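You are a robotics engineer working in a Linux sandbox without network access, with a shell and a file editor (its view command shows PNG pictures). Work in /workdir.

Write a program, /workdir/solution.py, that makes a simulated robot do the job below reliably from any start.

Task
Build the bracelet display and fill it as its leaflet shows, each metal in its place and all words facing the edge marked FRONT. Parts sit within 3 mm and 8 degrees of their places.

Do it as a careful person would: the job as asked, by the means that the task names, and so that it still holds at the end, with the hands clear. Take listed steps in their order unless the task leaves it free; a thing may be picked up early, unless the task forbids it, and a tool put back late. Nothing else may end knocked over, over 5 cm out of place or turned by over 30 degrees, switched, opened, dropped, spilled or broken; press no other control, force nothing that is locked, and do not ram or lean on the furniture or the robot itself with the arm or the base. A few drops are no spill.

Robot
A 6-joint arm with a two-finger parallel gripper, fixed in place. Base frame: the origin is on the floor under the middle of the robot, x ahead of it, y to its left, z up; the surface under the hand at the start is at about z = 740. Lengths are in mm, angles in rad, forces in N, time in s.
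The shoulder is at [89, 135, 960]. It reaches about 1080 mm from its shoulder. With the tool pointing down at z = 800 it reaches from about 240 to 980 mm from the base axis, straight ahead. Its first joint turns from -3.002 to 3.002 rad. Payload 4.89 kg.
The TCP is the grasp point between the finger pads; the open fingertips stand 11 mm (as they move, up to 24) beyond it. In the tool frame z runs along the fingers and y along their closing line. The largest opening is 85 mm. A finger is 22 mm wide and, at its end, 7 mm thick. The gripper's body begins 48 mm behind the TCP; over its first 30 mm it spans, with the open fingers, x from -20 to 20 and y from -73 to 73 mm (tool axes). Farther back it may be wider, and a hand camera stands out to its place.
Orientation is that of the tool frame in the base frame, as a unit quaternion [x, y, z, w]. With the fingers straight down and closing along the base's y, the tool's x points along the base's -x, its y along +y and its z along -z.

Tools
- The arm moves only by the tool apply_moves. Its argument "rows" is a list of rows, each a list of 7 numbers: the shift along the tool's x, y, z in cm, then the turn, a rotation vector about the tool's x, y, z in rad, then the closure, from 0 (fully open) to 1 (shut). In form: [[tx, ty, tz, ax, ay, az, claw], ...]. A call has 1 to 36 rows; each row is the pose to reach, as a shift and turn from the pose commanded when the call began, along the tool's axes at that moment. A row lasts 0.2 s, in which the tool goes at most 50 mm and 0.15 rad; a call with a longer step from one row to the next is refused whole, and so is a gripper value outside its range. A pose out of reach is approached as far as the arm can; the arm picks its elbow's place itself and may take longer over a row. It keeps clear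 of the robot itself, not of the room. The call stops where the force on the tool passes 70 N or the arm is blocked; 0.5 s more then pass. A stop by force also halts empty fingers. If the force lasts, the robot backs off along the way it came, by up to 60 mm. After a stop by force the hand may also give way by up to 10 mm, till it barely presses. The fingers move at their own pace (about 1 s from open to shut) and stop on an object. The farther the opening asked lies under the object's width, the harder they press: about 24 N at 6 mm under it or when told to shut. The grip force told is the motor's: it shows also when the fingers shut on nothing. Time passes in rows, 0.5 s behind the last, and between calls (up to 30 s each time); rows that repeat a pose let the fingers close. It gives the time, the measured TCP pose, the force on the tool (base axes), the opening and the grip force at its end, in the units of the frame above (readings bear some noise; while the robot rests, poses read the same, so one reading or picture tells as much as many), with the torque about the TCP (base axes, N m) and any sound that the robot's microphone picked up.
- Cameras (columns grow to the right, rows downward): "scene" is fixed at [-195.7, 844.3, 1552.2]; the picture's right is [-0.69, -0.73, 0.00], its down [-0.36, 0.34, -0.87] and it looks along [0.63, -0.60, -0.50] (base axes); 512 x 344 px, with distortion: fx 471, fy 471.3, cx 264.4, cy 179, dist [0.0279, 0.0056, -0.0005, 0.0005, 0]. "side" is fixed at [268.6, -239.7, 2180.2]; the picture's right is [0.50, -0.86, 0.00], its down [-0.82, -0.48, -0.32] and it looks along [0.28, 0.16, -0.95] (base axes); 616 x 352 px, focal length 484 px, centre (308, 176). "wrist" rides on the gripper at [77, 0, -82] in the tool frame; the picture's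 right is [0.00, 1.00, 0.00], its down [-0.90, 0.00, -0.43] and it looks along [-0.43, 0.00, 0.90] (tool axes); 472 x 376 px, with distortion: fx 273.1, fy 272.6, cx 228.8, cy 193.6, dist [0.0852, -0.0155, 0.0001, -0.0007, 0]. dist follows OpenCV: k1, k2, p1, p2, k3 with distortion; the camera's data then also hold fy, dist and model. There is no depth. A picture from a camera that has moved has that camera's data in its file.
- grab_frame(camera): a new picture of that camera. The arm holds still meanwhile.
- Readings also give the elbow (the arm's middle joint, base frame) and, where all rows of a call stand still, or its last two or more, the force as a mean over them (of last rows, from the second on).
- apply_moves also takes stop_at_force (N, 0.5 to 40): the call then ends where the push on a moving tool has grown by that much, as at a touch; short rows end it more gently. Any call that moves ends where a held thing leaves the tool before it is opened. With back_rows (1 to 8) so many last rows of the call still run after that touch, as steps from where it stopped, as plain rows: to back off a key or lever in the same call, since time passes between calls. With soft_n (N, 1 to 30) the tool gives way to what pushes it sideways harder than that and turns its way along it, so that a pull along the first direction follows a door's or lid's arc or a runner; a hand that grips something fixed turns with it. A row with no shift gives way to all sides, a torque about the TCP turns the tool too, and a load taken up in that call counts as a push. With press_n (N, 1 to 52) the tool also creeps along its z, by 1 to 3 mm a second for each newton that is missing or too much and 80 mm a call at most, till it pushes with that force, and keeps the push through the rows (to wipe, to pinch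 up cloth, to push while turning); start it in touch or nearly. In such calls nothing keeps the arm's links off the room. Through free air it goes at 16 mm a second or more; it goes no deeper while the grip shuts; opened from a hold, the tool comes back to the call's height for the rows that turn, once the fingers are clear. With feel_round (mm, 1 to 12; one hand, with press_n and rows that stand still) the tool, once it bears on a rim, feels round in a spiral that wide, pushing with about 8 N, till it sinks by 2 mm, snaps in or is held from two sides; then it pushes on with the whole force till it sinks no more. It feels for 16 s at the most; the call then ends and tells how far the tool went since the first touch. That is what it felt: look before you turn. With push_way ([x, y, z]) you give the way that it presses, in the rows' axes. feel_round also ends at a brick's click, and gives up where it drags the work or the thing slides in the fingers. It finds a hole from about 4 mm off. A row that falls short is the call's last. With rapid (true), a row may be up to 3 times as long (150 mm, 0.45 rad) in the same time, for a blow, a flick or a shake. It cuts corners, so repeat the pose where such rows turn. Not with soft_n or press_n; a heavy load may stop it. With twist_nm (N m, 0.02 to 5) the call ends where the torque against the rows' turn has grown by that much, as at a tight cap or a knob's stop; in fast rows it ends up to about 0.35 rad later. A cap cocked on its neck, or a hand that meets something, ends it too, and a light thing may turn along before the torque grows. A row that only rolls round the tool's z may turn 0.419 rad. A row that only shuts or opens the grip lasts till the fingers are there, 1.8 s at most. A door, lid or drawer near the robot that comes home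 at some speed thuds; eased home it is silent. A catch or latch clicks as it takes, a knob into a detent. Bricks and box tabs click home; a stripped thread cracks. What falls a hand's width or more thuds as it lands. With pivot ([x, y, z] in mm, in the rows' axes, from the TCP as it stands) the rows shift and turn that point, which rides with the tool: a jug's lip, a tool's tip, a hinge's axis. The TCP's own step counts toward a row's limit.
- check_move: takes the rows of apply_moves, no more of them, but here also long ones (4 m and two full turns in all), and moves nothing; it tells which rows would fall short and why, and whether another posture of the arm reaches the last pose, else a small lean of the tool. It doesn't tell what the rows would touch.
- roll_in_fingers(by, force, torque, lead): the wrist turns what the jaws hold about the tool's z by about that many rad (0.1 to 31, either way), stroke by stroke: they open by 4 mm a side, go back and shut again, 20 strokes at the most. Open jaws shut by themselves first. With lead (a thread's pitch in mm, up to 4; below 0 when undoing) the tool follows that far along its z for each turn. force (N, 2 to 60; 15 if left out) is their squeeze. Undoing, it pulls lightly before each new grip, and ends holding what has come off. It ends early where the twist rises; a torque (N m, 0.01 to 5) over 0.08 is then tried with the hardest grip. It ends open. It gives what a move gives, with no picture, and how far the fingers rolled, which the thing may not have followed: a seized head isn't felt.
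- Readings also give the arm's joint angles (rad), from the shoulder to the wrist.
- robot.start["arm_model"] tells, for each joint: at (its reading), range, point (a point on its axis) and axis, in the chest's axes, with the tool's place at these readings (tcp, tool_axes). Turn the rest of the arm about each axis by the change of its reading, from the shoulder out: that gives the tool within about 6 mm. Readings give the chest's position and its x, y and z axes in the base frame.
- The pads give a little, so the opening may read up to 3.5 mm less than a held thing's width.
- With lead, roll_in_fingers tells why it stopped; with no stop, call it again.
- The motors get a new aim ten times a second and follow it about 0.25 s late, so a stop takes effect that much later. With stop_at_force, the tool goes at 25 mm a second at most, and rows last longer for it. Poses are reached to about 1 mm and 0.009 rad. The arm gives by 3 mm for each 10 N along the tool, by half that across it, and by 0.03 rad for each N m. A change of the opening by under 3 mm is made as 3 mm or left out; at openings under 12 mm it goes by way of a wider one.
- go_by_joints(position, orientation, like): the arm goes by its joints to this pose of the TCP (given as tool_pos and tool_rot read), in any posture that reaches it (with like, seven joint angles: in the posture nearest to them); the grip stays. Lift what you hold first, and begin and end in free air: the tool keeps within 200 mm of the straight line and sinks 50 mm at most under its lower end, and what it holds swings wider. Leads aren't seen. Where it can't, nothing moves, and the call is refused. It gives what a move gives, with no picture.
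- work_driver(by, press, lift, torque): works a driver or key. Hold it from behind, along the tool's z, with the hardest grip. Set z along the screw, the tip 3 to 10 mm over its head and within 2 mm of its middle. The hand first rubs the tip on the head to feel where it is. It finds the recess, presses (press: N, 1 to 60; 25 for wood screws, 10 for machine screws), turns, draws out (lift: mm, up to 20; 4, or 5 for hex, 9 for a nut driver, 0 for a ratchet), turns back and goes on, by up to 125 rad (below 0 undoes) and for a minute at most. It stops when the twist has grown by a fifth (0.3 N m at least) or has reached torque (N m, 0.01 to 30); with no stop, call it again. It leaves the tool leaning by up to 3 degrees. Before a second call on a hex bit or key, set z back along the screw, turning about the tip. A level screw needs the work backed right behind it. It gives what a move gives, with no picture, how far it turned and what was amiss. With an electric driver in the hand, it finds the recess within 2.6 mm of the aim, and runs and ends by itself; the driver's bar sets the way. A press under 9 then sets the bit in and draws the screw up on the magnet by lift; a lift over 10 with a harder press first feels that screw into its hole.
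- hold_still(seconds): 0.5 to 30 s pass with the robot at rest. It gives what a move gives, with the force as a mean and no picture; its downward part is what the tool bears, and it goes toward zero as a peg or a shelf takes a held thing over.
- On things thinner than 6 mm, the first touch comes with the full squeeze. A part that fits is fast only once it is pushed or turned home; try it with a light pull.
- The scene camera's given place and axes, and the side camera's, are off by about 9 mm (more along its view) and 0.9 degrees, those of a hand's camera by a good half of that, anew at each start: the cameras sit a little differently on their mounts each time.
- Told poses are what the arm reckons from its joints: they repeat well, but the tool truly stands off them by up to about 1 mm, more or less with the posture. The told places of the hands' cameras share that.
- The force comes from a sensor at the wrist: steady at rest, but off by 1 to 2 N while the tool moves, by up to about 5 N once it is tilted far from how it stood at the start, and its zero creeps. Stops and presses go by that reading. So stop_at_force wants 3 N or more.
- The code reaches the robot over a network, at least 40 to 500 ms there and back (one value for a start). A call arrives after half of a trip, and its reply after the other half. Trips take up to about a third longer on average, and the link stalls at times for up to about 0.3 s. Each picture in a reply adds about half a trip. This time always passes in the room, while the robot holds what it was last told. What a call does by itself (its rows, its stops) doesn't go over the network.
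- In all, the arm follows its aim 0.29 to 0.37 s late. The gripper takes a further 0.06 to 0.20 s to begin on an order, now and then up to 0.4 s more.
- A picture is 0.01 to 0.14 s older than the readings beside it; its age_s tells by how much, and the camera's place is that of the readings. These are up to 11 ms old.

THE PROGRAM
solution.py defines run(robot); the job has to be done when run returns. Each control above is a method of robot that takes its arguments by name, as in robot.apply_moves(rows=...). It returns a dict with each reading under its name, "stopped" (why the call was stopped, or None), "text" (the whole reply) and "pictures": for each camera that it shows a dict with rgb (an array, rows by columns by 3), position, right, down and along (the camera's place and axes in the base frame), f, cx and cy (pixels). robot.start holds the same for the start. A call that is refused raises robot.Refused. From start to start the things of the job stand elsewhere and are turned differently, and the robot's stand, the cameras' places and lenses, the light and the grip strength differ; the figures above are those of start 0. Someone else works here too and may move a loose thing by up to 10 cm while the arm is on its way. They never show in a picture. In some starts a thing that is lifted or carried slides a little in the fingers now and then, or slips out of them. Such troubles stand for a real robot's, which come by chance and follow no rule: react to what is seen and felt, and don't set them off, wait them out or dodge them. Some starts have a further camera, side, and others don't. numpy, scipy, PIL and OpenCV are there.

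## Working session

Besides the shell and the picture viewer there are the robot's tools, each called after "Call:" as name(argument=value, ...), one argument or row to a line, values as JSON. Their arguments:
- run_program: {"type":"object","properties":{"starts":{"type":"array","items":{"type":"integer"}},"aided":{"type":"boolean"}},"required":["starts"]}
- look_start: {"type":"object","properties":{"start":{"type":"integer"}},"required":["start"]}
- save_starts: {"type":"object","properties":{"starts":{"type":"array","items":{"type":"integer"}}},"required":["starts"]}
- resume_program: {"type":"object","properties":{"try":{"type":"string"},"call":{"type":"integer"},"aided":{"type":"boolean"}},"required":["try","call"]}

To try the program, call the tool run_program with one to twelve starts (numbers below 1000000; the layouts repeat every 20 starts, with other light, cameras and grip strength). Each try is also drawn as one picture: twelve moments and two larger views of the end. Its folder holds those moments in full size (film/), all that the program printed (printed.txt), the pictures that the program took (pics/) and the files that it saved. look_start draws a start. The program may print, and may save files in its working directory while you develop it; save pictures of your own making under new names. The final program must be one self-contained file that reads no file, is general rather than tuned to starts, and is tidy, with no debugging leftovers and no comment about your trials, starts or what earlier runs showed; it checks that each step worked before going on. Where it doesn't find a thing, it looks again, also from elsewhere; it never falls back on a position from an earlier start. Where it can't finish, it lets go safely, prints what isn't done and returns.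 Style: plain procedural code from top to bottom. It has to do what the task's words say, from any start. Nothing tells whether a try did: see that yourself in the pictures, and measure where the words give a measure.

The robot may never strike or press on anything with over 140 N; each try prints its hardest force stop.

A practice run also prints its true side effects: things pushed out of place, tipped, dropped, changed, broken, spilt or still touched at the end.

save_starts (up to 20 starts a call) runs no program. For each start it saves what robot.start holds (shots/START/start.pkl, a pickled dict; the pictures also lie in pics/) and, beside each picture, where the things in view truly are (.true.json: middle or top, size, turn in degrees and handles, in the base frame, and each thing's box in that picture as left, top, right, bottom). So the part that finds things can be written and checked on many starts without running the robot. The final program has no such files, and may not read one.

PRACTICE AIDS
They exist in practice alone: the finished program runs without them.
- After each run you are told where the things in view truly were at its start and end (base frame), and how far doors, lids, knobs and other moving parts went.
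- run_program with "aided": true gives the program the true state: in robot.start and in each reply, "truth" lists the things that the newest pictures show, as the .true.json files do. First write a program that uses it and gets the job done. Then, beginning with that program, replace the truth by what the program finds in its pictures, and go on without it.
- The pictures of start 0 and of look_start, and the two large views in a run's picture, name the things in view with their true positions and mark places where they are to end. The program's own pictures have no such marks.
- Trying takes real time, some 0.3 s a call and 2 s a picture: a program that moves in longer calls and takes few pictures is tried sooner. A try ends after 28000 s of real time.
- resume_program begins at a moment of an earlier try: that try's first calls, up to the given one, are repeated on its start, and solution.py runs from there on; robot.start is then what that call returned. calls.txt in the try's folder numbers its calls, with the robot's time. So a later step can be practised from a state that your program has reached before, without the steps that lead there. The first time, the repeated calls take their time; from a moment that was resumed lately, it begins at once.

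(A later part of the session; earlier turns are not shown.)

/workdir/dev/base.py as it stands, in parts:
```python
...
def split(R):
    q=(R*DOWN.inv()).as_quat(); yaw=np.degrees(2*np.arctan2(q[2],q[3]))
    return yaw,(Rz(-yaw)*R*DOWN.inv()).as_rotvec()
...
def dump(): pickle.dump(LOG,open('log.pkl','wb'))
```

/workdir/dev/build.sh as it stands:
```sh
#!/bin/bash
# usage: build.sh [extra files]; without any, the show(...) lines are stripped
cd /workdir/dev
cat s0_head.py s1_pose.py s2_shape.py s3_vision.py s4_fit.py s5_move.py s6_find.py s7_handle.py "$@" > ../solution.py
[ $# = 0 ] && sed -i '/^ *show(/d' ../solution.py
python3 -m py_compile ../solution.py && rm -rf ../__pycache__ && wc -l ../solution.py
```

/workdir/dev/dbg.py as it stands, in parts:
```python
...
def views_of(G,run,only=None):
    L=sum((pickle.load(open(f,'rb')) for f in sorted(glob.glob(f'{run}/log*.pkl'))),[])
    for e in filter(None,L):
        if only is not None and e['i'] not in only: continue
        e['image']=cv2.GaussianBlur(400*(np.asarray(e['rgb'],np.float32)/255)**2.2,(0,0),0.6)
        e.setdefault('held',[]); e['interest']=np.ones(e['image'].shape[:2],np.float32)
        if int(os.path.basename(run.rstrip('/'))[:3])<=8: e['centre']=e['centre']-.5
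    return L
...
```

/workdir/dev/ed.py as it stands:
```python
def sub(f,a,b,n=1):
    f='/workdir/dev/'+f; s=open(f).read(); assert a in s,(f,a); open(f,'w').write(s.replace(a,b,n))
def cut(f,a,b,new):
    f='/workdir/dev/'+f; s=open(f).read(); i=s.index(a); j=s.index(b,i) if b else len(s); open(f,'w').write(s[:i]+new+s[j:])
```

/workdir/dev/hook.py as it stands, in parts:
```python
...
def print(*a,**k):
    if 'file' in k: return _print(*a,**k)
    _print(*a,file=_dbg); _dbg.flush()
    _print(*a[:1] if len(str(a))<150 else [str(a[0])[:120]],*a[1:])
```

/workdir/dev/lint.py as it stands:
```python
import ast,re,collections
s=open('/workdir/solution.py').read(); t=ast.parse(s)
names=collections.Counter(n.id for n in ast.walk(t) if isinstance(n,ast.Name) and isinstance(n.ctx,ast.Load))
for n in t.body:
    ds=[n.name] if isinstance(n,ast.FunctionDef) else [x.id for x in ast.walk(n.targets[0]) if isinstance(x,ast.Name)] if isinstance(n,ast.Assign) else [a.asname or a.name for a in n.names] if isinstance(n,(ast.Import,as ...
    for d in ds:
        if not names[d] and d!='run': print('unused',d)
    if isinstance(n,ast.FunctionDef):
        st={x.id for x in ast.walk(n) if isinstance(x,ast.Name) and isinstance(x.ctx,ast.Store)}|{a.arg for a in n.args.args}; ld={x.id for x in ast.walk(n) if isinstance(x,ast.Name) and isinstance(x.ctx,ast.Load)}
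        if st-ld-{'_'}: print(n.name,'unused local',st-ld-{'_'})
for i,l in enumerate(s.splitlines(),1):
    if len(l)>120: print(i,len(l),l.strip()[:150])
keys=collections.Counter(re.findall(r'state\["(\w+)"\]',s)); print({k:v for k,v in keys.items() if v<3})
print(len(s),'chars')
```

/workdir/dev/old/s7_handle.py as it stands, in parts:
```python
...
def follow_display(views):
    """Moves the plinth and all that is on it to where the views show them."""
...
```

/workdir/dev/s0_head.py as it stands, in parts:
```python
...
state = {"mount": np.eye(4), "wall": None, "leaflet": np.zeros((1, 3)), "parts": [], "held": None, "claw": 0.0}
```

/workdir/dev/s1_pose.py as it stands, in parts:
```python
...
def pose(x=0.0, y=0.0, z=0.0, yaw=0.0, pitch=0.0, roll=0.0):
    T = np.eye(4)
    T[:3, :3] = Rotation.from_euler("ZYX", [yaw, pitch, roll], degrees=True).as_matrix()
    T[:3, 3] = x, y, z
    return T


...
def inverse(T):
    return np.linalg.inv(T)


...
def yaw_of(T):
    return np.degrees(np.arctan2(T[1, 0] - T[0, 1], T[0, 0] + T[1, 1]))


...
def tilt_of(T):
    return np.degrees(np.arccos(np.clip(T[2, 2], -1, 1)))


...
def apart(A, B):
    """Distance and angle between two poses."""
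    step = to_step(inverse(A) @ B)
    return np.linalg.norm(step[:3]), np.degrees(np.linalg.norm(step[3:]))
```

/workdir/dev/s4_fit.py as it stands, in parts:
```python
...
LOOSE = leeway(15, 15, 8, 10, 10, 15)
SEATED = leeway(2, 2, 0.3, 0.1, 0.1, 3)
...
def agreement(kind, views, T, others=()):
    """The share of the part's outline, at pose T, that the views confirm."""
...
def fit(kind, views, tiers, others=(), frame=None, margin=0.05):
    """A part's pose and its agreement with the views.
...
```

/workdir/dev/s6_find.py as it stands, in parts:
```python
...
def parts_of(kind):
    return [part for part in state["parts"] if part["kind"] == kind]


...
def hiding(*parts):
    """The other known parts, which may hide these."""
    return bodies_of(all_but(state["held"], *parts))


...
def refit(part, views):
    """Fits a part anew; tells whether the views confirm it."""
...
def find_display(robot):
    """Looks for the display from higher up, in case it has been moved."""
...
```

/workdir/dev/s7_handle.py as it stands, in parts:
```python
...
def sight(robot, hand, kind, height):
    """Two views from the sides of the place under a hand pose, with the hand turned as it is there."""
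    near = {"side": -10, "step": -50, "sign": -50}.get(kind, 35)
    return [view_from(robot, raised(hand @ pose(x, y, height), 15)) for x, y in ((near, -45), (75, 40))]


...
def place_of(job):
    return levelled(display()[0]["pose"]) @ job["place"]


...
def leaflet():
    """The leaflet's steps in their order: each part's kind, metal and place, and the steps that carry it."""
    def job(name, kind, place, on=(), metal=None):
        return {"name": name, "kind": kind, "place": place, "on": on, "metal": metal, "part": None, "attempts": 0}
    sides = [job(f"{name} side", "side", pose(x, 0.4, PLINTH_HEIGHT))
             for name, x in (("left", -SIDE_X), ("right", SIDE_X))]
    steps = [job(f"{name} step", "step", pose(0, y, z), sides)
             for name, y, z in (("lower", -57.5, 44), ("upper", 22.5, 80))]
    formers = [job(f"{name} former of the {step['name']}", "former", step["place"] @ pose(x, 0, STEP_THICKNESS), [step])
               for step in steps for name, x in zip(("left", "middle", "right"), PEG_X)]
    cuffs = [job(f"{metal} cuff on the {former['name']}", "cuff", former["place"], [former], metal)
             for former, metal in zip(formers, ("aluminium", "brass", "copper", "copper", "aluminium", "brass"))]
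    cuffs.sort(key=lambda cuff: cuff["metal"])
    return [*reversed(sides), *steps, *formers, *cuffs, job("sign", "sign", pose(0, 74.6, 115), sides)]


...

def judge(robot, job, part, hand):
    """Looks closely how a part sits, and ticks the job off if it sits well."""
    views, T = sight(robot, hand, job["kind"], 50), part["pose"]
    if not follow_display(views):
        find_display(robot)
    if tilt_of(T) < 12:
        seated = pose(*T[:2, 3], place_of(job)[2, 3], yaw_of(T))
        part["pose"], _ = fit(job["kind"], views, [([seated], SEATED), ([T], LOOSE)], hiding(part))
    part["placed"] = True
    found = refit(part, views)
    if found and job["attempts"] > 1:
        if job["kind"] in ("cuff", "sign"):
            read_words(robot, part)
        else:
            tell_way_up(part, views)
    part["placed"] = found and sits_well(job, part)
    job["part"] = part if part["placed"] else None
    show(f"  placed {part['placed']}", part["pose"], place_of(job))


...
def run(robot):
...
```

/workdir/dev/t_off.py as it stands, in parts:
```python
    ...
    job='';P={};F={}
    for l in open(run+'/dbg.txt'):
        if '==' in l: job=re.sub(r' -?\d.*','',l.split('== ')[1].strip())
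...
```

```bash
cd /workdir/dev; cat s4_fit.py; grep -n "^def refit" -B2 -A32 s6_find.py; grep -n "SEATED\b" s*.py | head; cat t_hunt.py | head -20; grep -n "def views_of" -A22 dbg.py
```

```text
# ---------------------------------------------------------------- fitting shapes to pictures

def leeway(x, y, z, about_x, about_y, about_z):
    """How far a part is expected to be off a guess, along and about the axes."""
    return np.r_[x, y, z, np.radians([about_x, about_y, about_z])]


LYING = leeway(15, 15, 0.3, 0.05, 0.05, 15)
LEVEL = leeway(15, 15, 8, 0.05, 0.05, 15)
LOOSE = leeway(15, 15, 8, 10, 10, 15)
SEATED = leeway(2, 2, 0.3, 0.1, 0.1, 3)


def fit_motion(bodies, views, guess, spread, others=()):
    """The motion that lays (shape, pose) pairs on the edges in the views; `spread` holds in the frame `guess`."""
    frame, stiffness = guess, np.diag(3.0 / spread ** 2)
    for reach in (9, 6, 4, 3, 2, 2):
        moved = [(shape, frame @ inverse(guess) @ T) for shape, T in bodies]
        matrix, vector = stiffness.copy(), stiffness @ to_step(inverse(frame) @ guess)
        for i, (shape, T) in enumerate(moved):
            for view in views:
                miss, weights, trust, slopes, _ = edge_equations(
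                    view, shape, T, [*moved[:i], *moved[i + 1:], *others], reach, frame)
                matrix += slopes.T @ (slopes * (weights * trust)[:, None])
                vector += slopes.T @ (weights * trust * miss)
        frame = frame @ from_step(np.linalg.solve(matrix, vector))
    return frame @ inverse(guess)


def agreement(kind, views, T, others=()):
    """The share of the part's outline, at pose T, that the views confirm."""
    found, total = 0.0, 0.0
    for view in views:
        _, weights, trust, _, _ = edge_equations(view, SHAPES[kind], T, others, 2.5, T)
        found, total = found + weights @ trust, total + weights.sum()
    return found / max(total, 0.3 * len(SHAPES[kind]["edges"]))


def weakest_agreement(kind, views, T, others):
    """The agreement in the direction that is confirmed least, which a single line in the pictures can't raise."""
    sums = np.zeros(2)
    for view in views:
        _, weights, trust, _, slopes = edge_equations(view, SHAPES[kind], T, others, 2.5, T)
        normals = slopes[:, :2] / np.linalg.norm(slopes[:, :2], axis=1)[:, None]
        sums += [np.linalg.eigvalsh(normals.T @ (normals * each[:, None]))[0] for each in (weights * trust, weights)]
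    return sums[0] / max(sums[1], 0.2 * len(SHAPES[kind]["edges"]))


def fit(kind, views, tiers, others=(), frame=None, margin=0.05):
    """A part's pose and its agreement with the views.

    Each tier holds guesses and their leeway; a later tier has to agree better by the margin to be believed.
    """
    best = None, -1.0
    for guesses, spread in tiers:
        poses = [fit_motion([(SHAPES[kind], T)], views, pose(*T[:3, 3]) if frame is None else frame, spread, others) @ T
                 for T in guesses]
        found = max(((T, agreement(kind, views, T, others)) for T in poses), key=lambda pair: pair[1], default=best)
        if found[1] > best[1] + margin:
            best = found
    return best


def calibrate(views, guess):
    """Finds how the wrist camera really sits on the hand; returns the plinth's pose and its agreement.

    The plinth is fitted to each view alone, then to all these fits at once, and last to all the edges.
    """
    spread = np.r_[leeway(30, 30, 0.03, 0.02, 0.02, 10), leeway(5, 5, 7, 0.7, 0.7, 0.7)]
    corners, state["mount"] = patch((-135, 135), (-95, 95), PLINTH_HEIGHT, 100), np.eye(4)
    guesses, targets = [shifted(guess, *shift) for shift in patch((-21, 21), (-21, 21), 0, 8)], []
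    for view in views:
        T, _ = fit("plinth", [view], [(guesses, leeway(15, 15, 8, 1, 1, 3))])
        targets.append(project(view, transform(T, corners)))

    def misses(step):
        state["mount"], points = from_step(step[6:]), transform(guess @ from_step(step[:6]), corners)
        in_views = [(project(view, points)[0] - pixels)[inside] for view, (pixels, inside) in zip(views, targets)]
        return np.r_[np.vstack(in_views).ravel(), step / spread]

    step = least_squares(misses, np.zeros(12), x_scale=spread, loss="soft_l1").x
    T, state["mount"], prior = guess @ from_step(step[:6]), from_step(step[6:]), np.diag(0.3 / spread ** 2)
    for reach in (4, 3, 3, 2, 2, 2):
        matrix, vector = prior.copy(), prior @ np.r_[to_step(inverse(T) @ guess), -to_step(state["mount"])]
        for view in views:
            miss, weights, trust, by_part, by_camera = edge_equations(view, SHAPES["plinth"], T, (), reach, T)
            slopes = np.c_[by_part, by_camera]
            matrix += slopes.T @ (slopes * (weights * trust)[:, None])
            vector += slopes.T @ (weights * trust * miss)
        step = np.linalg.solve(matrix, vector)
        T, state["mount"] = T @ from_step(step[:6]), state["mount"] @ from_step(step[6:])
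    return T, agreement("plinth", views, T)


def colours_at(views, T, points, others=()):
    """The colours that the views show at these points of a part."""
    places, colours = transform(T, points), [np.zeros((0, 3))]
    for view in views:
        pixels, inside = project(view, places)
        colours.append(sample(view["image"], pixels)[inside & ~blocked(view, places, others)])
    return np.vstack(colours)


# ---------------------------------------------------------------- searching the table

TURNS = {"plinth": range(0, 180, 2), "board": range(0, 180, 2), "side": range(0, 360, 3), "step": range(0, 180, 2),
         "sign": range(0, 180, 2), "former": range(0, 180, 15), "cuff": range(0, 360, 15)}


def aim_of(view):
    """The point of the table in the middle of a view."""
    camera = camera_of(view)
    return camera[:3, 3] + camera[:3, 2] * (TABLE - camera[2, 3]) / camera[2, 2]


def gripper_mask(view):
    mask = np.zeros(view["image"].shape[:2], np.uint8)
    if view["tool"] is not None:
        for box in gripper_boxes(view["opening"]):
            pixels = project(view, transform(view["tool"], corners_of(box[None])))[0]
            cv2.fillConvexPoly(mask, cv2.convexHull(np.int32(np.clip(pixels, -9999, 9999))), 1)
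    return mask.astype(np.float32)


def edge_maps(view, x, y, z):
    """The picture as seen from above on a grid at height z, as one map of edges for each 15 degrees."""
    pixels, inside = project(view, np.stack([x, y, np.full(x.shape, z)], -1))
    seen = cv2.erode(np.uint8(inside & (sample(gripper_mask(view), pixels) < 0.5)), np.ones((3, 3))) > 0
    image = np.log(cv2.GaussianBlur(sample(view["image"], pixels), (0, 0), 0.5) + 6)
    dx, dy = (cv2.Sobel(image, -1, *order) / 4 for order in ((1, 0), (0, 1)))
    xx, xy, yy = ((a * b).sum(-1) for a, b in ((dx, dx), (dx, dy), (dy, dy)))
    change = np.sqrt(xx + yy)
    ridge = np.maximum(change - cv2.GaussianBlur(change, (0, 0), 1.5), 0)
    clearness, maps = sample(view["interest"], pixels) * ridge ** 2 / (ridge ** 2 + 0.05 ** 2), []
    for angle in np.radians(np.arange(0, 360, 30)):
        aligned = np.maximum((xx - yy) * np.cos(angle) + 2 * xy * np.sin(angle), 0) / (xx + yy + 1e-9)
        response = cv2.GaussianBlur(np.float32(clearness * aligned ** 3), (0, 0), 0.9)
        maps.append(np.where(seen, np.minimum(1.6 * response, 1), 0.15))
    return np.float32(maps)


def search(view, kind, radius, rests, count, cell=2.0, turns=None):
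    """The likeliest poses, with their scores, for a part near the middle of a view.

    Each of `rests` is a height over the table and a way of lying, which is tried at every place and turn.
    """
    shape, centre = SHAPES[kind], aim_of(view)
    open_view = {**view, "told": camera_of(view), "tool": None, "held": []}
    pad = int(max(np.hypot(*transform(rest, shape["edges"][:, :3]).T[:2]).max() for rest in rests) / cell) + 2
    ticks = np.arange(-int(radius / cell) - pad, int(radius / cell) + pad + 1) * cell
    x, y = np.meshgrid(centre[0] + ticks, centre[1] + ticks)
    size, maps, found = len(ticks) - 2 * pad, {}, []
    for rest in rests:
        best, best_yaw = np.zeros((size, size), np.float32), np.zeros((size, size))
        for yaw in TURNS[kind] if turns is None else turns:
            T = pose(*centre, yaw) @ rest
            rows, _, _, weights = visible_edges(open_view, shape, T)
            places, ways = transform(T, rows[:, :3]) - centre, rows[:, 3:6] @ T[:3, :3].T
            keep = np.flatnonzero((weights > 0.25) & (np.abs(ways[:, 2]) < 0.5))
            keep, score = keep[::len(keep) // 70 + 1], np.zeros((size, size), np.float32)
            for place, way in zip(places[keep], ways[keep]):
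                height, (i, j) = 3 * round(place[2] / 3), np.rint(place[:2] / cell).astype(int) + pad
                if height not in maps:
                    maps[height] = edge_maps(view, x, y, TABLE + height)
                score += maps[height][round(bearing(way) / 15 + 6) % 12, j:j + size, i:i + size]
            score /= max(len(keep), 20)
            best_yaw[score > best] = yaw
            best = np.maximum(best, score)
        peaks = np.argwhere(best >= cv2.dilate(best, np.ones((int(24 / cell) | 1,) * 2)))
        found += [(best[j, i], pose(x[j + pad, i + pad], y[j + pad, i + pad], TABLE, best_yaw[j, i]) @ rest)
                  for j, i in peaks[np.argsort(-best[tuple(peaks.T)])[:count]]]
    return sorted(found, key=lambda pair: -pair[0])


def tint_of(colours):
    """The logarithms of red over green and of blue over green."""
    logs = np.log(colours + 2)
    return logs[..., [0, 2]] - logs[..., [1]]


def brightness(colours):
    return np.log(colours.mean(-1) + 4)


def bareness(colours):
    """How much colours are like that of the bare table, from 0 to 1."""
    return np.exp(-np.sum((tint_of(colours) - state["table_tint"]) ** 2, -1) / 0.2 ** 2)


def likeness(colours, colour):
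    """How much colours are like this one, from 0 to 1."""
    return np.exp(-np.sum((tint_of(colours) - tint_of(colour)) ** 2, -1) / 0.3 ** 2
                  - (brightness(colours) - brightness(colour)) ** 2 / 1.2 ** 2)


def measure_at(views, points, measure):
    """A measure of the colour at each point, as a mean over the views; not a number where none shows it."""
    total, count = 0.0, 0
    for view in views:
        pixels, inside = project(view, points)
        inside &= sample(gripper_mask(view), pixels) < 0.5
        total, count = total + inside * measure(sample(view["image"], pixels)), count + inside
    return np.where(count > 0, total / np.maximum(count, 1), np.nan)


def border(views, guess, measure, length, along, across):
    """The straight border on the table, near the x axis of `guess`, over which a measure rises most towards +y.

    Returns the rise and the pose of the border's middle.
    """
    x, y = np.meshgrid(np.arange(-along - length / 2, along + length / 2, 5.0), np.arange(-across, across, 3.0))
    found = []
    for turn in np.arange(-25, 25, 0.5):
        T = guess @ pose(yaw=turn)
        values = measure_at(views, transform(T, np.stack([x, y, 0 * x], -1)), measure)
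        rise = cv2.blur(np.nan_to_num(values[4:] - values[:-4]), (int(length / 5), 3), borderType=cv2.BORDER_CONSTANT)
        row, column = np.unravel_index(rise.argmax(), rise.shape)
        found.append((rise.max(), T @ pose(x[0, column], y[row + 2, 0])))
    return max(found, key=lambda pair: pair[0])
218-
219-
220:def refit(part, views):
221-    """Fits a part anew; tells whether the views confirm it."""
222-    kind = part["kind"]
223-    if part["placed"]:
224-        T, score = fit(kind, views, [([part["pose"]], SEATED), ([part["pose"]], LOOSE)], hiding(part))
225-    else:
226-        T, score = fit_loose(kind, views, part["pose"], hiding(part))
227-        while score < 0.48:
228-            near, better = fit(kind, views, [(nudged(kind, T), LOOSE)], hiding(part))
229-            if better < max(score, CONFIRMED[kind]) + 0.07:
230-                break
231-            T, score = fit_loose(kind, views, near, hiding(part))[0], better
232-        if kind in ("step", "sign"):
233-            along, better = fit(kind, views, [([T @ pose(x) for x in range(-45, 46, 6)], LYING)], hiding(part), T)
234-            if better > score + 0.05:
235-                T, score = along, better
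236-    show(f"  refit {kind} {score:.2f}", T, part["pose"])
237-    if score > CONFIRMED[kind] - 0.08:
238-        part["pose"] = T
239-    return score > CONFIRMED[kind] - 0.08
240-
241-
242-def discover(kind, views):
243-    """Adds the parts of a kind that the views show lying as laid out, and that aren't known yet."""
244-    rests = [pose(z=np.mean(LAID_OUT[kind]))]
245-    fits = [fit_loose(kind, views, guess, hiding())
246-            for view in views for _, guess in search(view, kind, 1.1 * (camera_of(view)[2, 3] - TABLE), rests, 8)]
247-    for T, score in sorted(fits, key=lambda pair: -pair[1] - weakest_agreement(kind, views, pair[0], hiding())):
248-        blank = kind == "sign" and max(sign_words(views, T @ pose(yaw=yaw)).std() for yaw in (0, 180)) < 0.45
249-        if (score > CONFIRMED[kind] and len(parts_of(kind)) < COUNT[kind]
250-                and not blank and may_be_laid_out(kind, T) and looks_right(kind, views, T)):
251-            add_part(kind, T, views)
252-            refit(state["parts"][-1], views)
s4_fit.py:12:SEATED = leeway(2, 2, 0.3, 0.1, 0.1, 3)
s6_find.py:224:        T, score = fit(kind, views, [([part["pose"]], SEATED), ([part["pose"]], LOOSE)], hiding(part))
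s7_handle.py:503:        part["pose"], _ = fit(job["kind"], views, [([seated], SEATED), ([T], LOOSE)], hiding(part))
# t_hunt.py RUN [k] : replays the k-th hunt of a run
from dbg import *
import time
G=source('s0_head','s1_pose','s2_shape','s3_vision','s4_fit','s5_move','s6_find','s7_handle'); G['show']=lambda *a:None
globals().update({k:v for k,v in G.items() if not k.startswith('__')})
def txt(T): return 'None' if T is None else '%.1f %.1f %.1f | %.1f %.1f %.1f'%(*T[:3,3],*Rotation.from_matrix(T[:3,:3]).as_euler('ZYX',degrees=True))
def cases(run):
    run=glob.glob('/workdir/runs/'+run)[0]; L=views_of(G,run); S=pickle.load(open(run+'/snaps.pkl','rb'))
    for n,s in S.items():
        st,jobs=pickle.loads(s); f=[p for p in st['parts'] if p['fallen']]
        if not f: continue
        V=[e for e in L if e['n']>n][:4]
        if len(V)<4: continue
        state.clear(); state.update(st); part=f[0]; part.setdefault('last_held',part['pose']); state['parts']=all_but(part); follow_display(V)
        if part['kind'] in INSIDE and 'colour' not in part: part['colour']=np.median(colours_at(L[9:18],part['home'],INSIDE[part['kind']]),axis=0)
        key={'cuff':'wide cuff'}.get(part['kind'],part['kind'])
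        known=[middle_of(p['kind'],p['pose']) for p in parts_of(part['kind'])]
        tr=[x for x in (V[-1]['truth'] or []) if key in x['name'] and not (key=='step' and 'stepped' in x['name']) and min([np.linalg.norm(k-x['centre']) for k in known]+[99])>15]
        yield n,part,V,[(x['centre'],x['yaw'],x['tilt']) for x in tr]
if __name__=='__main__':
24:def views_of(G,run,only=None):
25-    L=sum((pickle.load(open(f,'rb')) for f in sorted(glob.glob(f'{run}/log*.pkl'))),[])
26-    for e in filter(None,L):
27-        if only is not None and e['i'] not in only: continue
28-        e['image']=cv2.GaussianBlur(400*(np.asarray(e['rgb'],np.float32)/255)**2.2,(0,0),0.6)
29-        e.setdefault('held',[]); e['interest']=np.ones(e['image'].shape[:2],np.float32)
30-        if int(os.path.basename(run.rstrip('/'))[:3])<=8: e['centre']=e['centre']-.5
31-    return L
32-def survey_run(s): return sorted(glob.glob(f'/workdir/runs/00[678]_start{s}'))[0]
33-def truth_of(s):
34-    return json.load(open(f'/workdir/shots/{s}/pics/000_scene.true.json'))['things']
```

```bash
cd /workdir/dev; python3 ov.py 039_start75 195:197,196:197,252:254,253:254 1.5 2
```

```text
(no output)
```

View /workdir/pics/a.png

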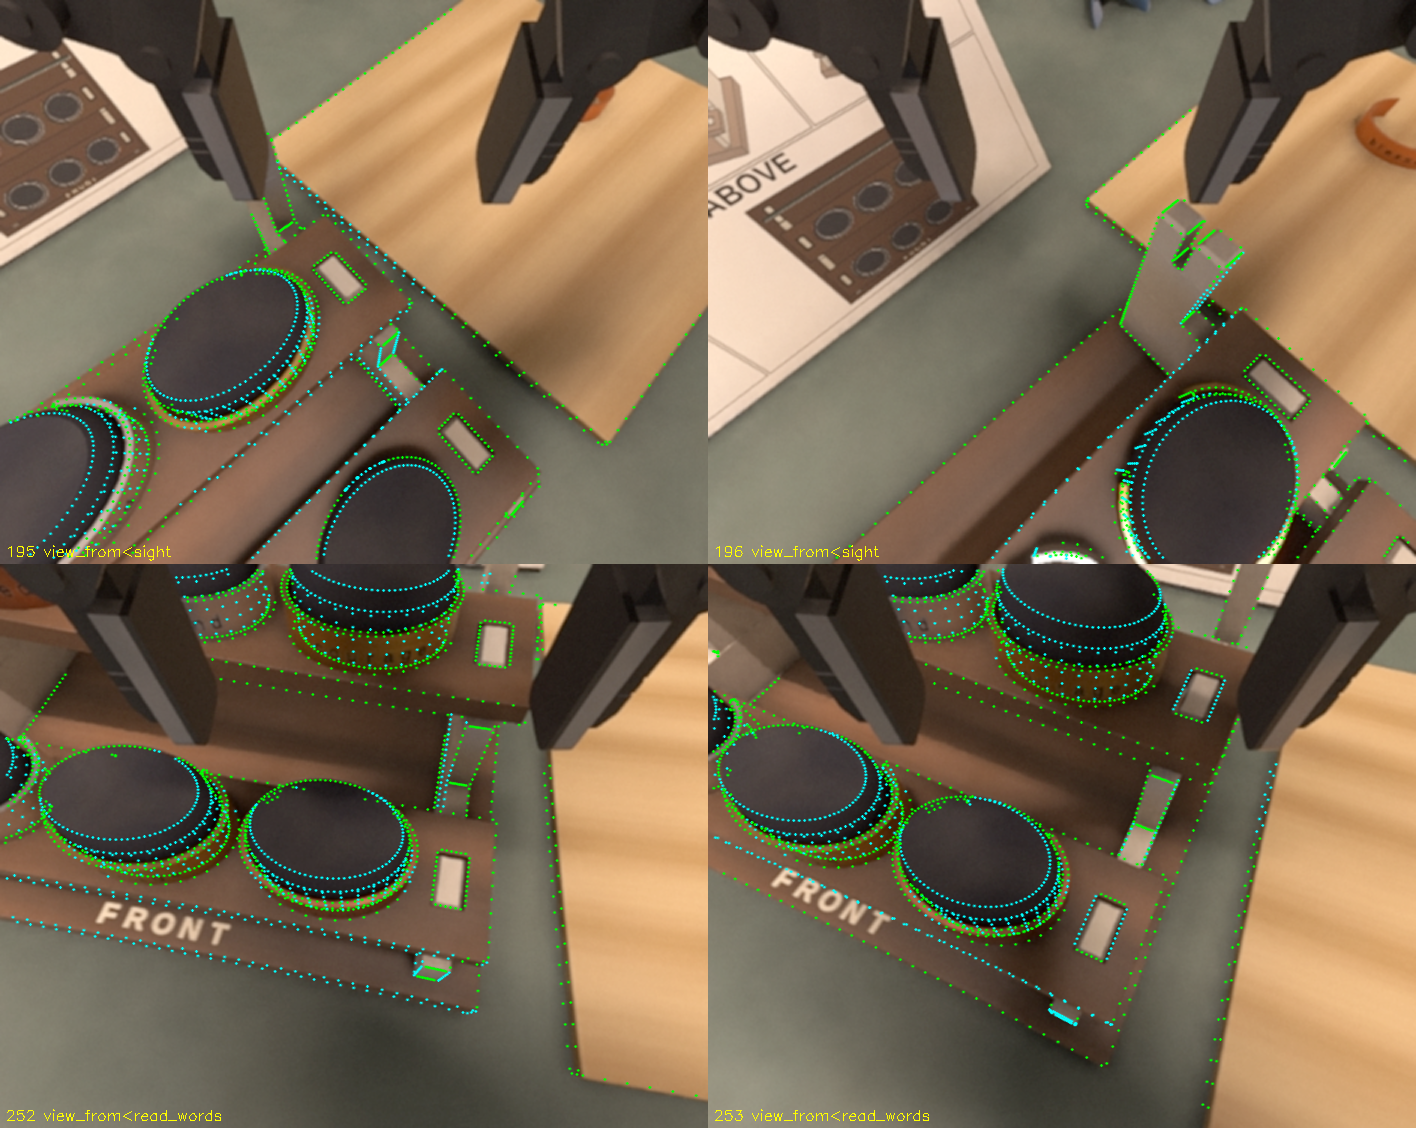

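```bash
cd /workdir/dev; cat > e29.py <<'E'
from ed import *
f='s7_handle.py'
cut(f,'def judge(','    if found and job["attempts"] > 1:','''def refit_in_place(job, part, views):
    """Fits a part at a job's place anew, as fully home unless the views say otherwise; a cuff may have turned there."""
    T, turns = part["pose"], (0, -8, 8) if job["kind"] == "cuff" else (0,)
    if tilt_of(T) < 12:
        seated = [pose(*T[:2, 3], place_of(job)[2, 3], yaw_of(T) + turn) for turn in turns]
        part["pose"], _ = fit(job["kind"], views, [(seated, SEATED), ([T], LOOSE)], hiding(part))
    part["placed"] = True
    return refit(part, views)


def judge(robot, job, part, hand):
    """Looks closely how a part sits, and ticks the job off if it sits well."""
    views = sight(robot, hand, job["kind"], 50)
    if not follow_display(views):
        find_display(robot)
    found = refit_in_place(job, part, views)
''')
sub(f,'''            found = refit(part, views)
            if not (found''','''            found = refit_in_place(job, part, views)
            if not (found''')
E
python3 e29.py; cat > t_seat.py <<'E'
from t_hunt import *
import re,warnings,copy; warnings.simplefilter('ignore')
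from multiprocessing import Pool
J={j['name']:j for j in leaflet()}
def rel(job,part,V):
    D=inverse(place_of(job))@part['pose']; return [*D[:3,3],yaw_of(D),tilt_of(D),agreement('cuff',V,part['pose'],hiding(part))]
def both(job,V,judge):
    part=min(parts_of('cuff'),key=lambda p:apart(p['pose'],place_of(job))[0]); T=part['pose'].copy(); part['placed']=True
    if judge: part['pose'],_=fit('cuff',V,[([pose(*T[:2,3],place_of(job)[2,3],yaw_of(T))],SEATED),([T],LOOSE)],hiding(part))
    refit(part,V); a=rel(job,part,V); part['pose']=T; refit_in_place(job,part,V); return a,rel(job,part,V)
def one(run):
    ev=[];job='';fin=0
    for l in open(run+'/dbg.txt'):
        if '==' in l: job=re.sub(r' -?\d.*','',l.split('== ')[1].strip())
        if ' down ' in l and 'cuff' in job: ev.append((int(l[1:].split(']')[0])+2,job))
        if ' final ' in l: fin=int(l[1:].split(']')[0])
    L=views_of(G,run,[k for i,_ in ev for k in (i-1,i)]+list(range(fin-3,fin+1))); L={e['i']:e for e in L if e}; o=[]
    for i,job in ev:
        if i not in L or L[i]['by']!='view_from<sight' or L[i]['state']['held']: continue
        state.update(L[i]['state']); V=[L[i-1],L[i]]
        if min(apart(p['pose'],place_of(J[job]))[0] for p in parts_of('cuff'))>14: continue
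        follow_display(V); o.append((run[-11:],i,job,'j',*both(J[job],V,True)))
    if fin in L:
        state.update(L[fin]['state']); V=[L[k] for k in range(fin-3,fin+1)]; follow_display(V)
        for job in J:
            if 'cuff' in job: o.append((run[-11:],fin,job,'r',*both(J[job],V,False)))
    return o
if __name__=='__main__':
    cv2.setNumThreads(1)
    with Pool(4) as p: R=sum(p.map(one,sorted(glob.glob('/workdir/runs/03[679]*')),1),[])
    pickle.dump(R,open('seat.pkl','wb')); np.set_printoptions(suppress=True,precision=2,linewidth=200)
    for w in 'jr':
        for k in (4,5): A=np.array([r[k] for r in R if r[3]==w]); print(w,len(A),'mean',A.mean(0),'sd',A.std(0),'min score',A[:,5].min().round(2))
    for r in R:
        a,b=np.array(r[4]),np.array(r[5])
        if abs(a[3]-b[3])>1.5 or np.abs(a-b)[:3].max()>.9 or abs(b[3])>4.5 or np.linalg.norm(b[:3])>2.1: print(r[0],r[1],r[3],r[2].replace('cuff on the ','').replace('former of the ','')[:22],a.round(1)[:5],a[5].round(2),b.round(1)[:5],b[5].round(2))
E
nproc; time OMP_NUM_THREADS=1 timeout 560 python3 t_seat.py
```

```text
2
real	9m20.089s
user	0m39.391s
sys	0m56.485s
```

```bash
cd /workdir/dev; pkill -f t_seat.py; free -m | head -2; python3 - <<'E'
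s=open('t_seat.py').read()
s=s.replace("""    with Pool(4) as p: R=sum(p.map(one,sorted(glob.glob('/workdir/runs/03[679]*')),1),[])
""","""    R=[]
    for run in sorted(glob.glob('/workdir/runs/03[679]*'))[::-1]: R+=one(run); print(run[-2:],end=' ',flush=True)
    print()
""")
open('t_seat2.py','w').write(s)
E
time OMP_NUM_THREADS=1 timeout 560 python3 t_seat2.py
```

```text
               total        used        free      shared  buff/cache   available
Mem:            3984         278        3800          13          58        3705
90 80 79 77 76 75 74 73 66 61 60 59 57 56 55 54 53 52 51 50 58 48 47 46 44 43 42 41 
j 173 mean [ 0.15  0.25  0.43 -0.05  0.62  0.61] sd [0.56 0.61 0.51 1.68 1.17 0.06] min score 0.3
j 173 mean [0.15 0.26 0.42 0.04 0.48 0.61] sd [0.55 0.61 0.51 2.14 0.89 0.06] min score 0.3
r 168 mean [ 0.02  0.31  0.43 -0.    0.49  0.6 ] sd [0.56 0.61 0.44 1.43 0.8  0.06] min score 0.45
r 168 mean [-0.01  0.35  0.25  0.02  0.2   0.61] sd [0.57 0.61 0.4  1.48 0.63 0.06] min score 0.44
039_start90 179 j brass middle lower ste [-0.7  0.1  0.6  5.2  6.9] 0.52 [-0.   1.5  1.6 10.8  0.8] 0.62
039_start90 247 r copper right lower ste [-0.4  0.5  1.4  0.6  0.6] 0.57 [-0.2  0.5  0.3  1.2  0. ] 0.58
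039_start77 284 j copper left upper step [ 0.3  0.5  0.7 -2.3  1.7] 0.61 [ 0.   0.5 -0.  -4.2  0. ] 0.57
039_start76 311 j copper left upper step [-0.6  1.8  1.5 -3.7  0.6] 0.59 [-0.6  1.6  1.4 -4.2  0.5] 0.59
039_start76 330 j copper left upper step [-0.8  0.3  0.1 -4.6  0. ] 0.51 [-0.8  0.3 -0.1 -5.2  0. ] 0.53
039_start75 196 j brass right upper step [-0.3  0.7  0.2  3.1  3.4] 0.39 [0.  0.8 0.2 9.7 0. ] 0.65
039_start75 288 r brass middle lower ste [1.1 0.9 0.6 1.1 0. ] 0.52 [1.1 1.6 1.4 0.9 2.7] 0.57
037_start66 168 j brass middle lower ste [ 0.9 -0.1 -0.  -1.7  6.5] 0.5 [-0.1  0.3 -0.   6.3  0. ] 0.38
037_start61 179 j brass right upper step [ 0.3 -0.6  1.5  3.1  3.7] 0.52 [0.5 0.4 0.2 5.8 0. ] 0.57
037_start59 221 j brass middle lower ste [-0.2  0.3  1.6  5.2  0.5] 0.71 [-0.2  0.3  1.6  5.2  0.5] 0.71
037_start59 243 j copper right lower ste [-0.7  0.3  2.4 -0.4  1.1] 0.54 [-0.7  0.3  2.4 -0.4  1.1] 0.54
037_start59 313 j copper left upper step [ 0.2  0.3  2.4 -1.6  2.9] 0.54 [ 0.2  0.3  2.4 -1.6  2.9] 0.54
037_start59 330 r aluminium middle upper [ 0.   1.   1.4 -1.3  1.7] 0.59 [-0.3  0.9  0.5 -0.5  0. ] 0.57
037_start59 330 r brass middle lower ste [-0.5  0.5  1.8  4.1  0.5] 0.54 [-0.6  1.1  2.3  4.3  2.9] 0.57
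037_start59 330 r brass right upper step [-0.4 -1.   1.5  2.6  1.6] 0.45 [ 0.1 -0.1  0.3  3.3  0. ] 0.45
037_start59 330 r copper left upper step [-0.2  0.9  1.5 -1.9  0.4] 0.57 [-0.4  1.3  0.4 -1.6  0. ] 0.56
037_start57 192 j copper left upper step [ 1.9  1.8  0.1 -4.5  0. ] 0.61 [ 1.9  1.8  0.  -5.1  0. ] 0.61
037_start57 211 j copper left upper step [ 1.   2.1  0.3 -5.1  0. ] 0.64 [ 1.   2.1  0.3 -5.1  0. ] 0.64
037_start55 272 r brass right upper step [-1.4  0.6  0.4 -4.4  0.1] 0.63 [-1.4  0.7  0.1 -4.6  0. ] 0.63
037_start54 207 r copper right lower ste [-0.  -0.1  1.3 -1.   0.8] 0.56 [ 0.  -0.4  0.2 -1.7  0. ] 0.6
037_start54 207 r copper left upper step [-1.  -0.4  1.2  0.5  0.6] 0.6 [-1.2  0.1  0.1  1.   0. ] 0.64
036_start58 206 r copper right lower ste [-0.3  0.1  0.1  1.4  4.3] 0.57 [-0.3  1.3 -0.   2.1  0. ] 0.58
036_start47 265 r brass middle lower ste [0.6 0.8 0.6 1.3 0. ] 0.57 [0.5 1.1 1.5 1.1 1.4] 0.6
036_start46 316 j brass middle lower ste [-0.1  1.4  0.2 -2.   0. ] 0.53 [-0.1  1.   0.2 -5.3  0. ] 0.51
036_start43 264 j copper left upper step [ 0.2  0.4 -0.  -4.8  0. ] 0.6 [ 0.2  0.4 -0.  -4.8  0. ] 0.6
real	3m19.074s
user	3m6.269s
sys	0m5.895s
```

```bash
cd /workdir/dev; ./build.sh; python3 lint.py; mkdir -p old/final2; cp s[0-7]_*.py ../solution.py old/final2/; md5sum ../solution.py; diff old/final1/solution.py ../solution.py; awk 'length>120' ../solution.py | wc -l
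```

```text
1987 ../solution.py
{'claw': 2, 'tool_in_camera': 2, 'plinth_red': 2, 'front_views': 2}
96196 chars
6cee06f1458346f5a2e31b65c50569c2  ../solution.py
1673c1673,1676
<     """Feels the way down to a hand pose, and up to `depth` beyond it; tells whether the part met something."""
---
>     """Feels the way down to a hand pose, and up to `depth` beyond it; tells whether the part met something.
> 
>     A part that snags when it is far on its way in is pushed on a little harder.
>     """
1677a1681,1682
>         if state["held"] and state["stopped"] and 4 < (state["hand"] - aim)[2, 3] < entry - 10:
>             creep(robot, shifted(aim, z=-depth), 1.0, 8)
1838a1844,1848
> def sits_well(job, part):
>     """Whether a part is in a job's place; with a margin, unless several attempts haven't brought that about."""
>     return sits_within(job, part, *((2.3, 5.5) if job["attempts"] < 4 else (3, 8)))
> 
> 
1840c1850,1852
<     """The loose part to take for a job: one that has been moved before, else the one that is easiest to take."""
---
>     """The loose part to take for a job: one at its place, else one that has been moved, else the easiest to take."""
>     def merit(part):
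>         return sits_within(job, part, 30, 181), part["handled"], best_grasp(part, seats_of(job))["merit"]
1842c1854
<     return max(parts, key=lambda part: (part["handled"], best_grasp(part, seats_of(job))["merit"]), default=None)
---
>     return max(parts, key=merit, default=None)
1862a1875,1884
> def refit_in_place(job, part, views):
>     """Fits a part at a job's place anew, as fully home unless the views say otherwise; a cuff may have turned there."""
>     T, turns = part["pose"], (0, -8, 8) if job["kind"] == "cuff" else (0,)
>     if tilt_of(T) < 12:
>         seated = [pose(*T[:2, 3], place_of(job)[2, 3], yaw_of(T) + turn) for turn in turns]
>         part["pose"], _ = fit(job["kind"], views, [(seated, SEATED), ([T], LOOSE)], hiding(part))
>     part["placed"] = True
>     return refit(part, views)
> 
> 
1865c1887
<     views, T = sight(robot, hand, job["kind"], 50), part["pose"]
---
>     views = sight(robot, hand, job["kind"], 50)
1868,1872c1890
<     if tilt_of(T) < 12:
<         seated = pose(*T[:2, 3], place_of(job)[2, 3], yaw_of(T))
<         part["pose"], _ = fit(job["kind"], views, [([seated], SEATED), ([T], LOOSE)], hiding(part))
<     part["placed"] = True
<     found = refit(part, views)
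---
>     found = refit_in_place(job, part, views)
1878c1896
<     part["placed"] = found and sits_within(job, part, *((2.3, 5.5) if job["attempts"] < 4 else (3, 8)))
---
>     part["placed"] = found and sits_well(job, part)
1906,1911c1924,1930
<     """Takes back the steps whose parts aren't in their places any more; a part that carries others is in its place."""
<     for job in reversed(jobs):
<         carries = any(is_done(other) and any(job is carrier for carrier in other["on"]) for other in jobs)
<         part = job["part"]
<         if part and not carries and in_sight(part, views):
<             if not (refit(part, views) and sits_within(job, part, 3, 8)):
---
>     """Takes back the steps whose parts don't sit well any more; a part that carries others is in its place."""
>     carriers = []
>     for job in filter(is_done, reversed(jobs)):
>         part, found = job["part"], True
>         if in_sight(part, views) and not any(job is carrier for carrier in carriers):
>             found = refit_in_place(job, part, views)
>             if not (found and sits_well(job, part)):
1912a1932,1933
>         if found and sits_within(job, part, 4, 10):
>             carriers += job["on"]
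0
```

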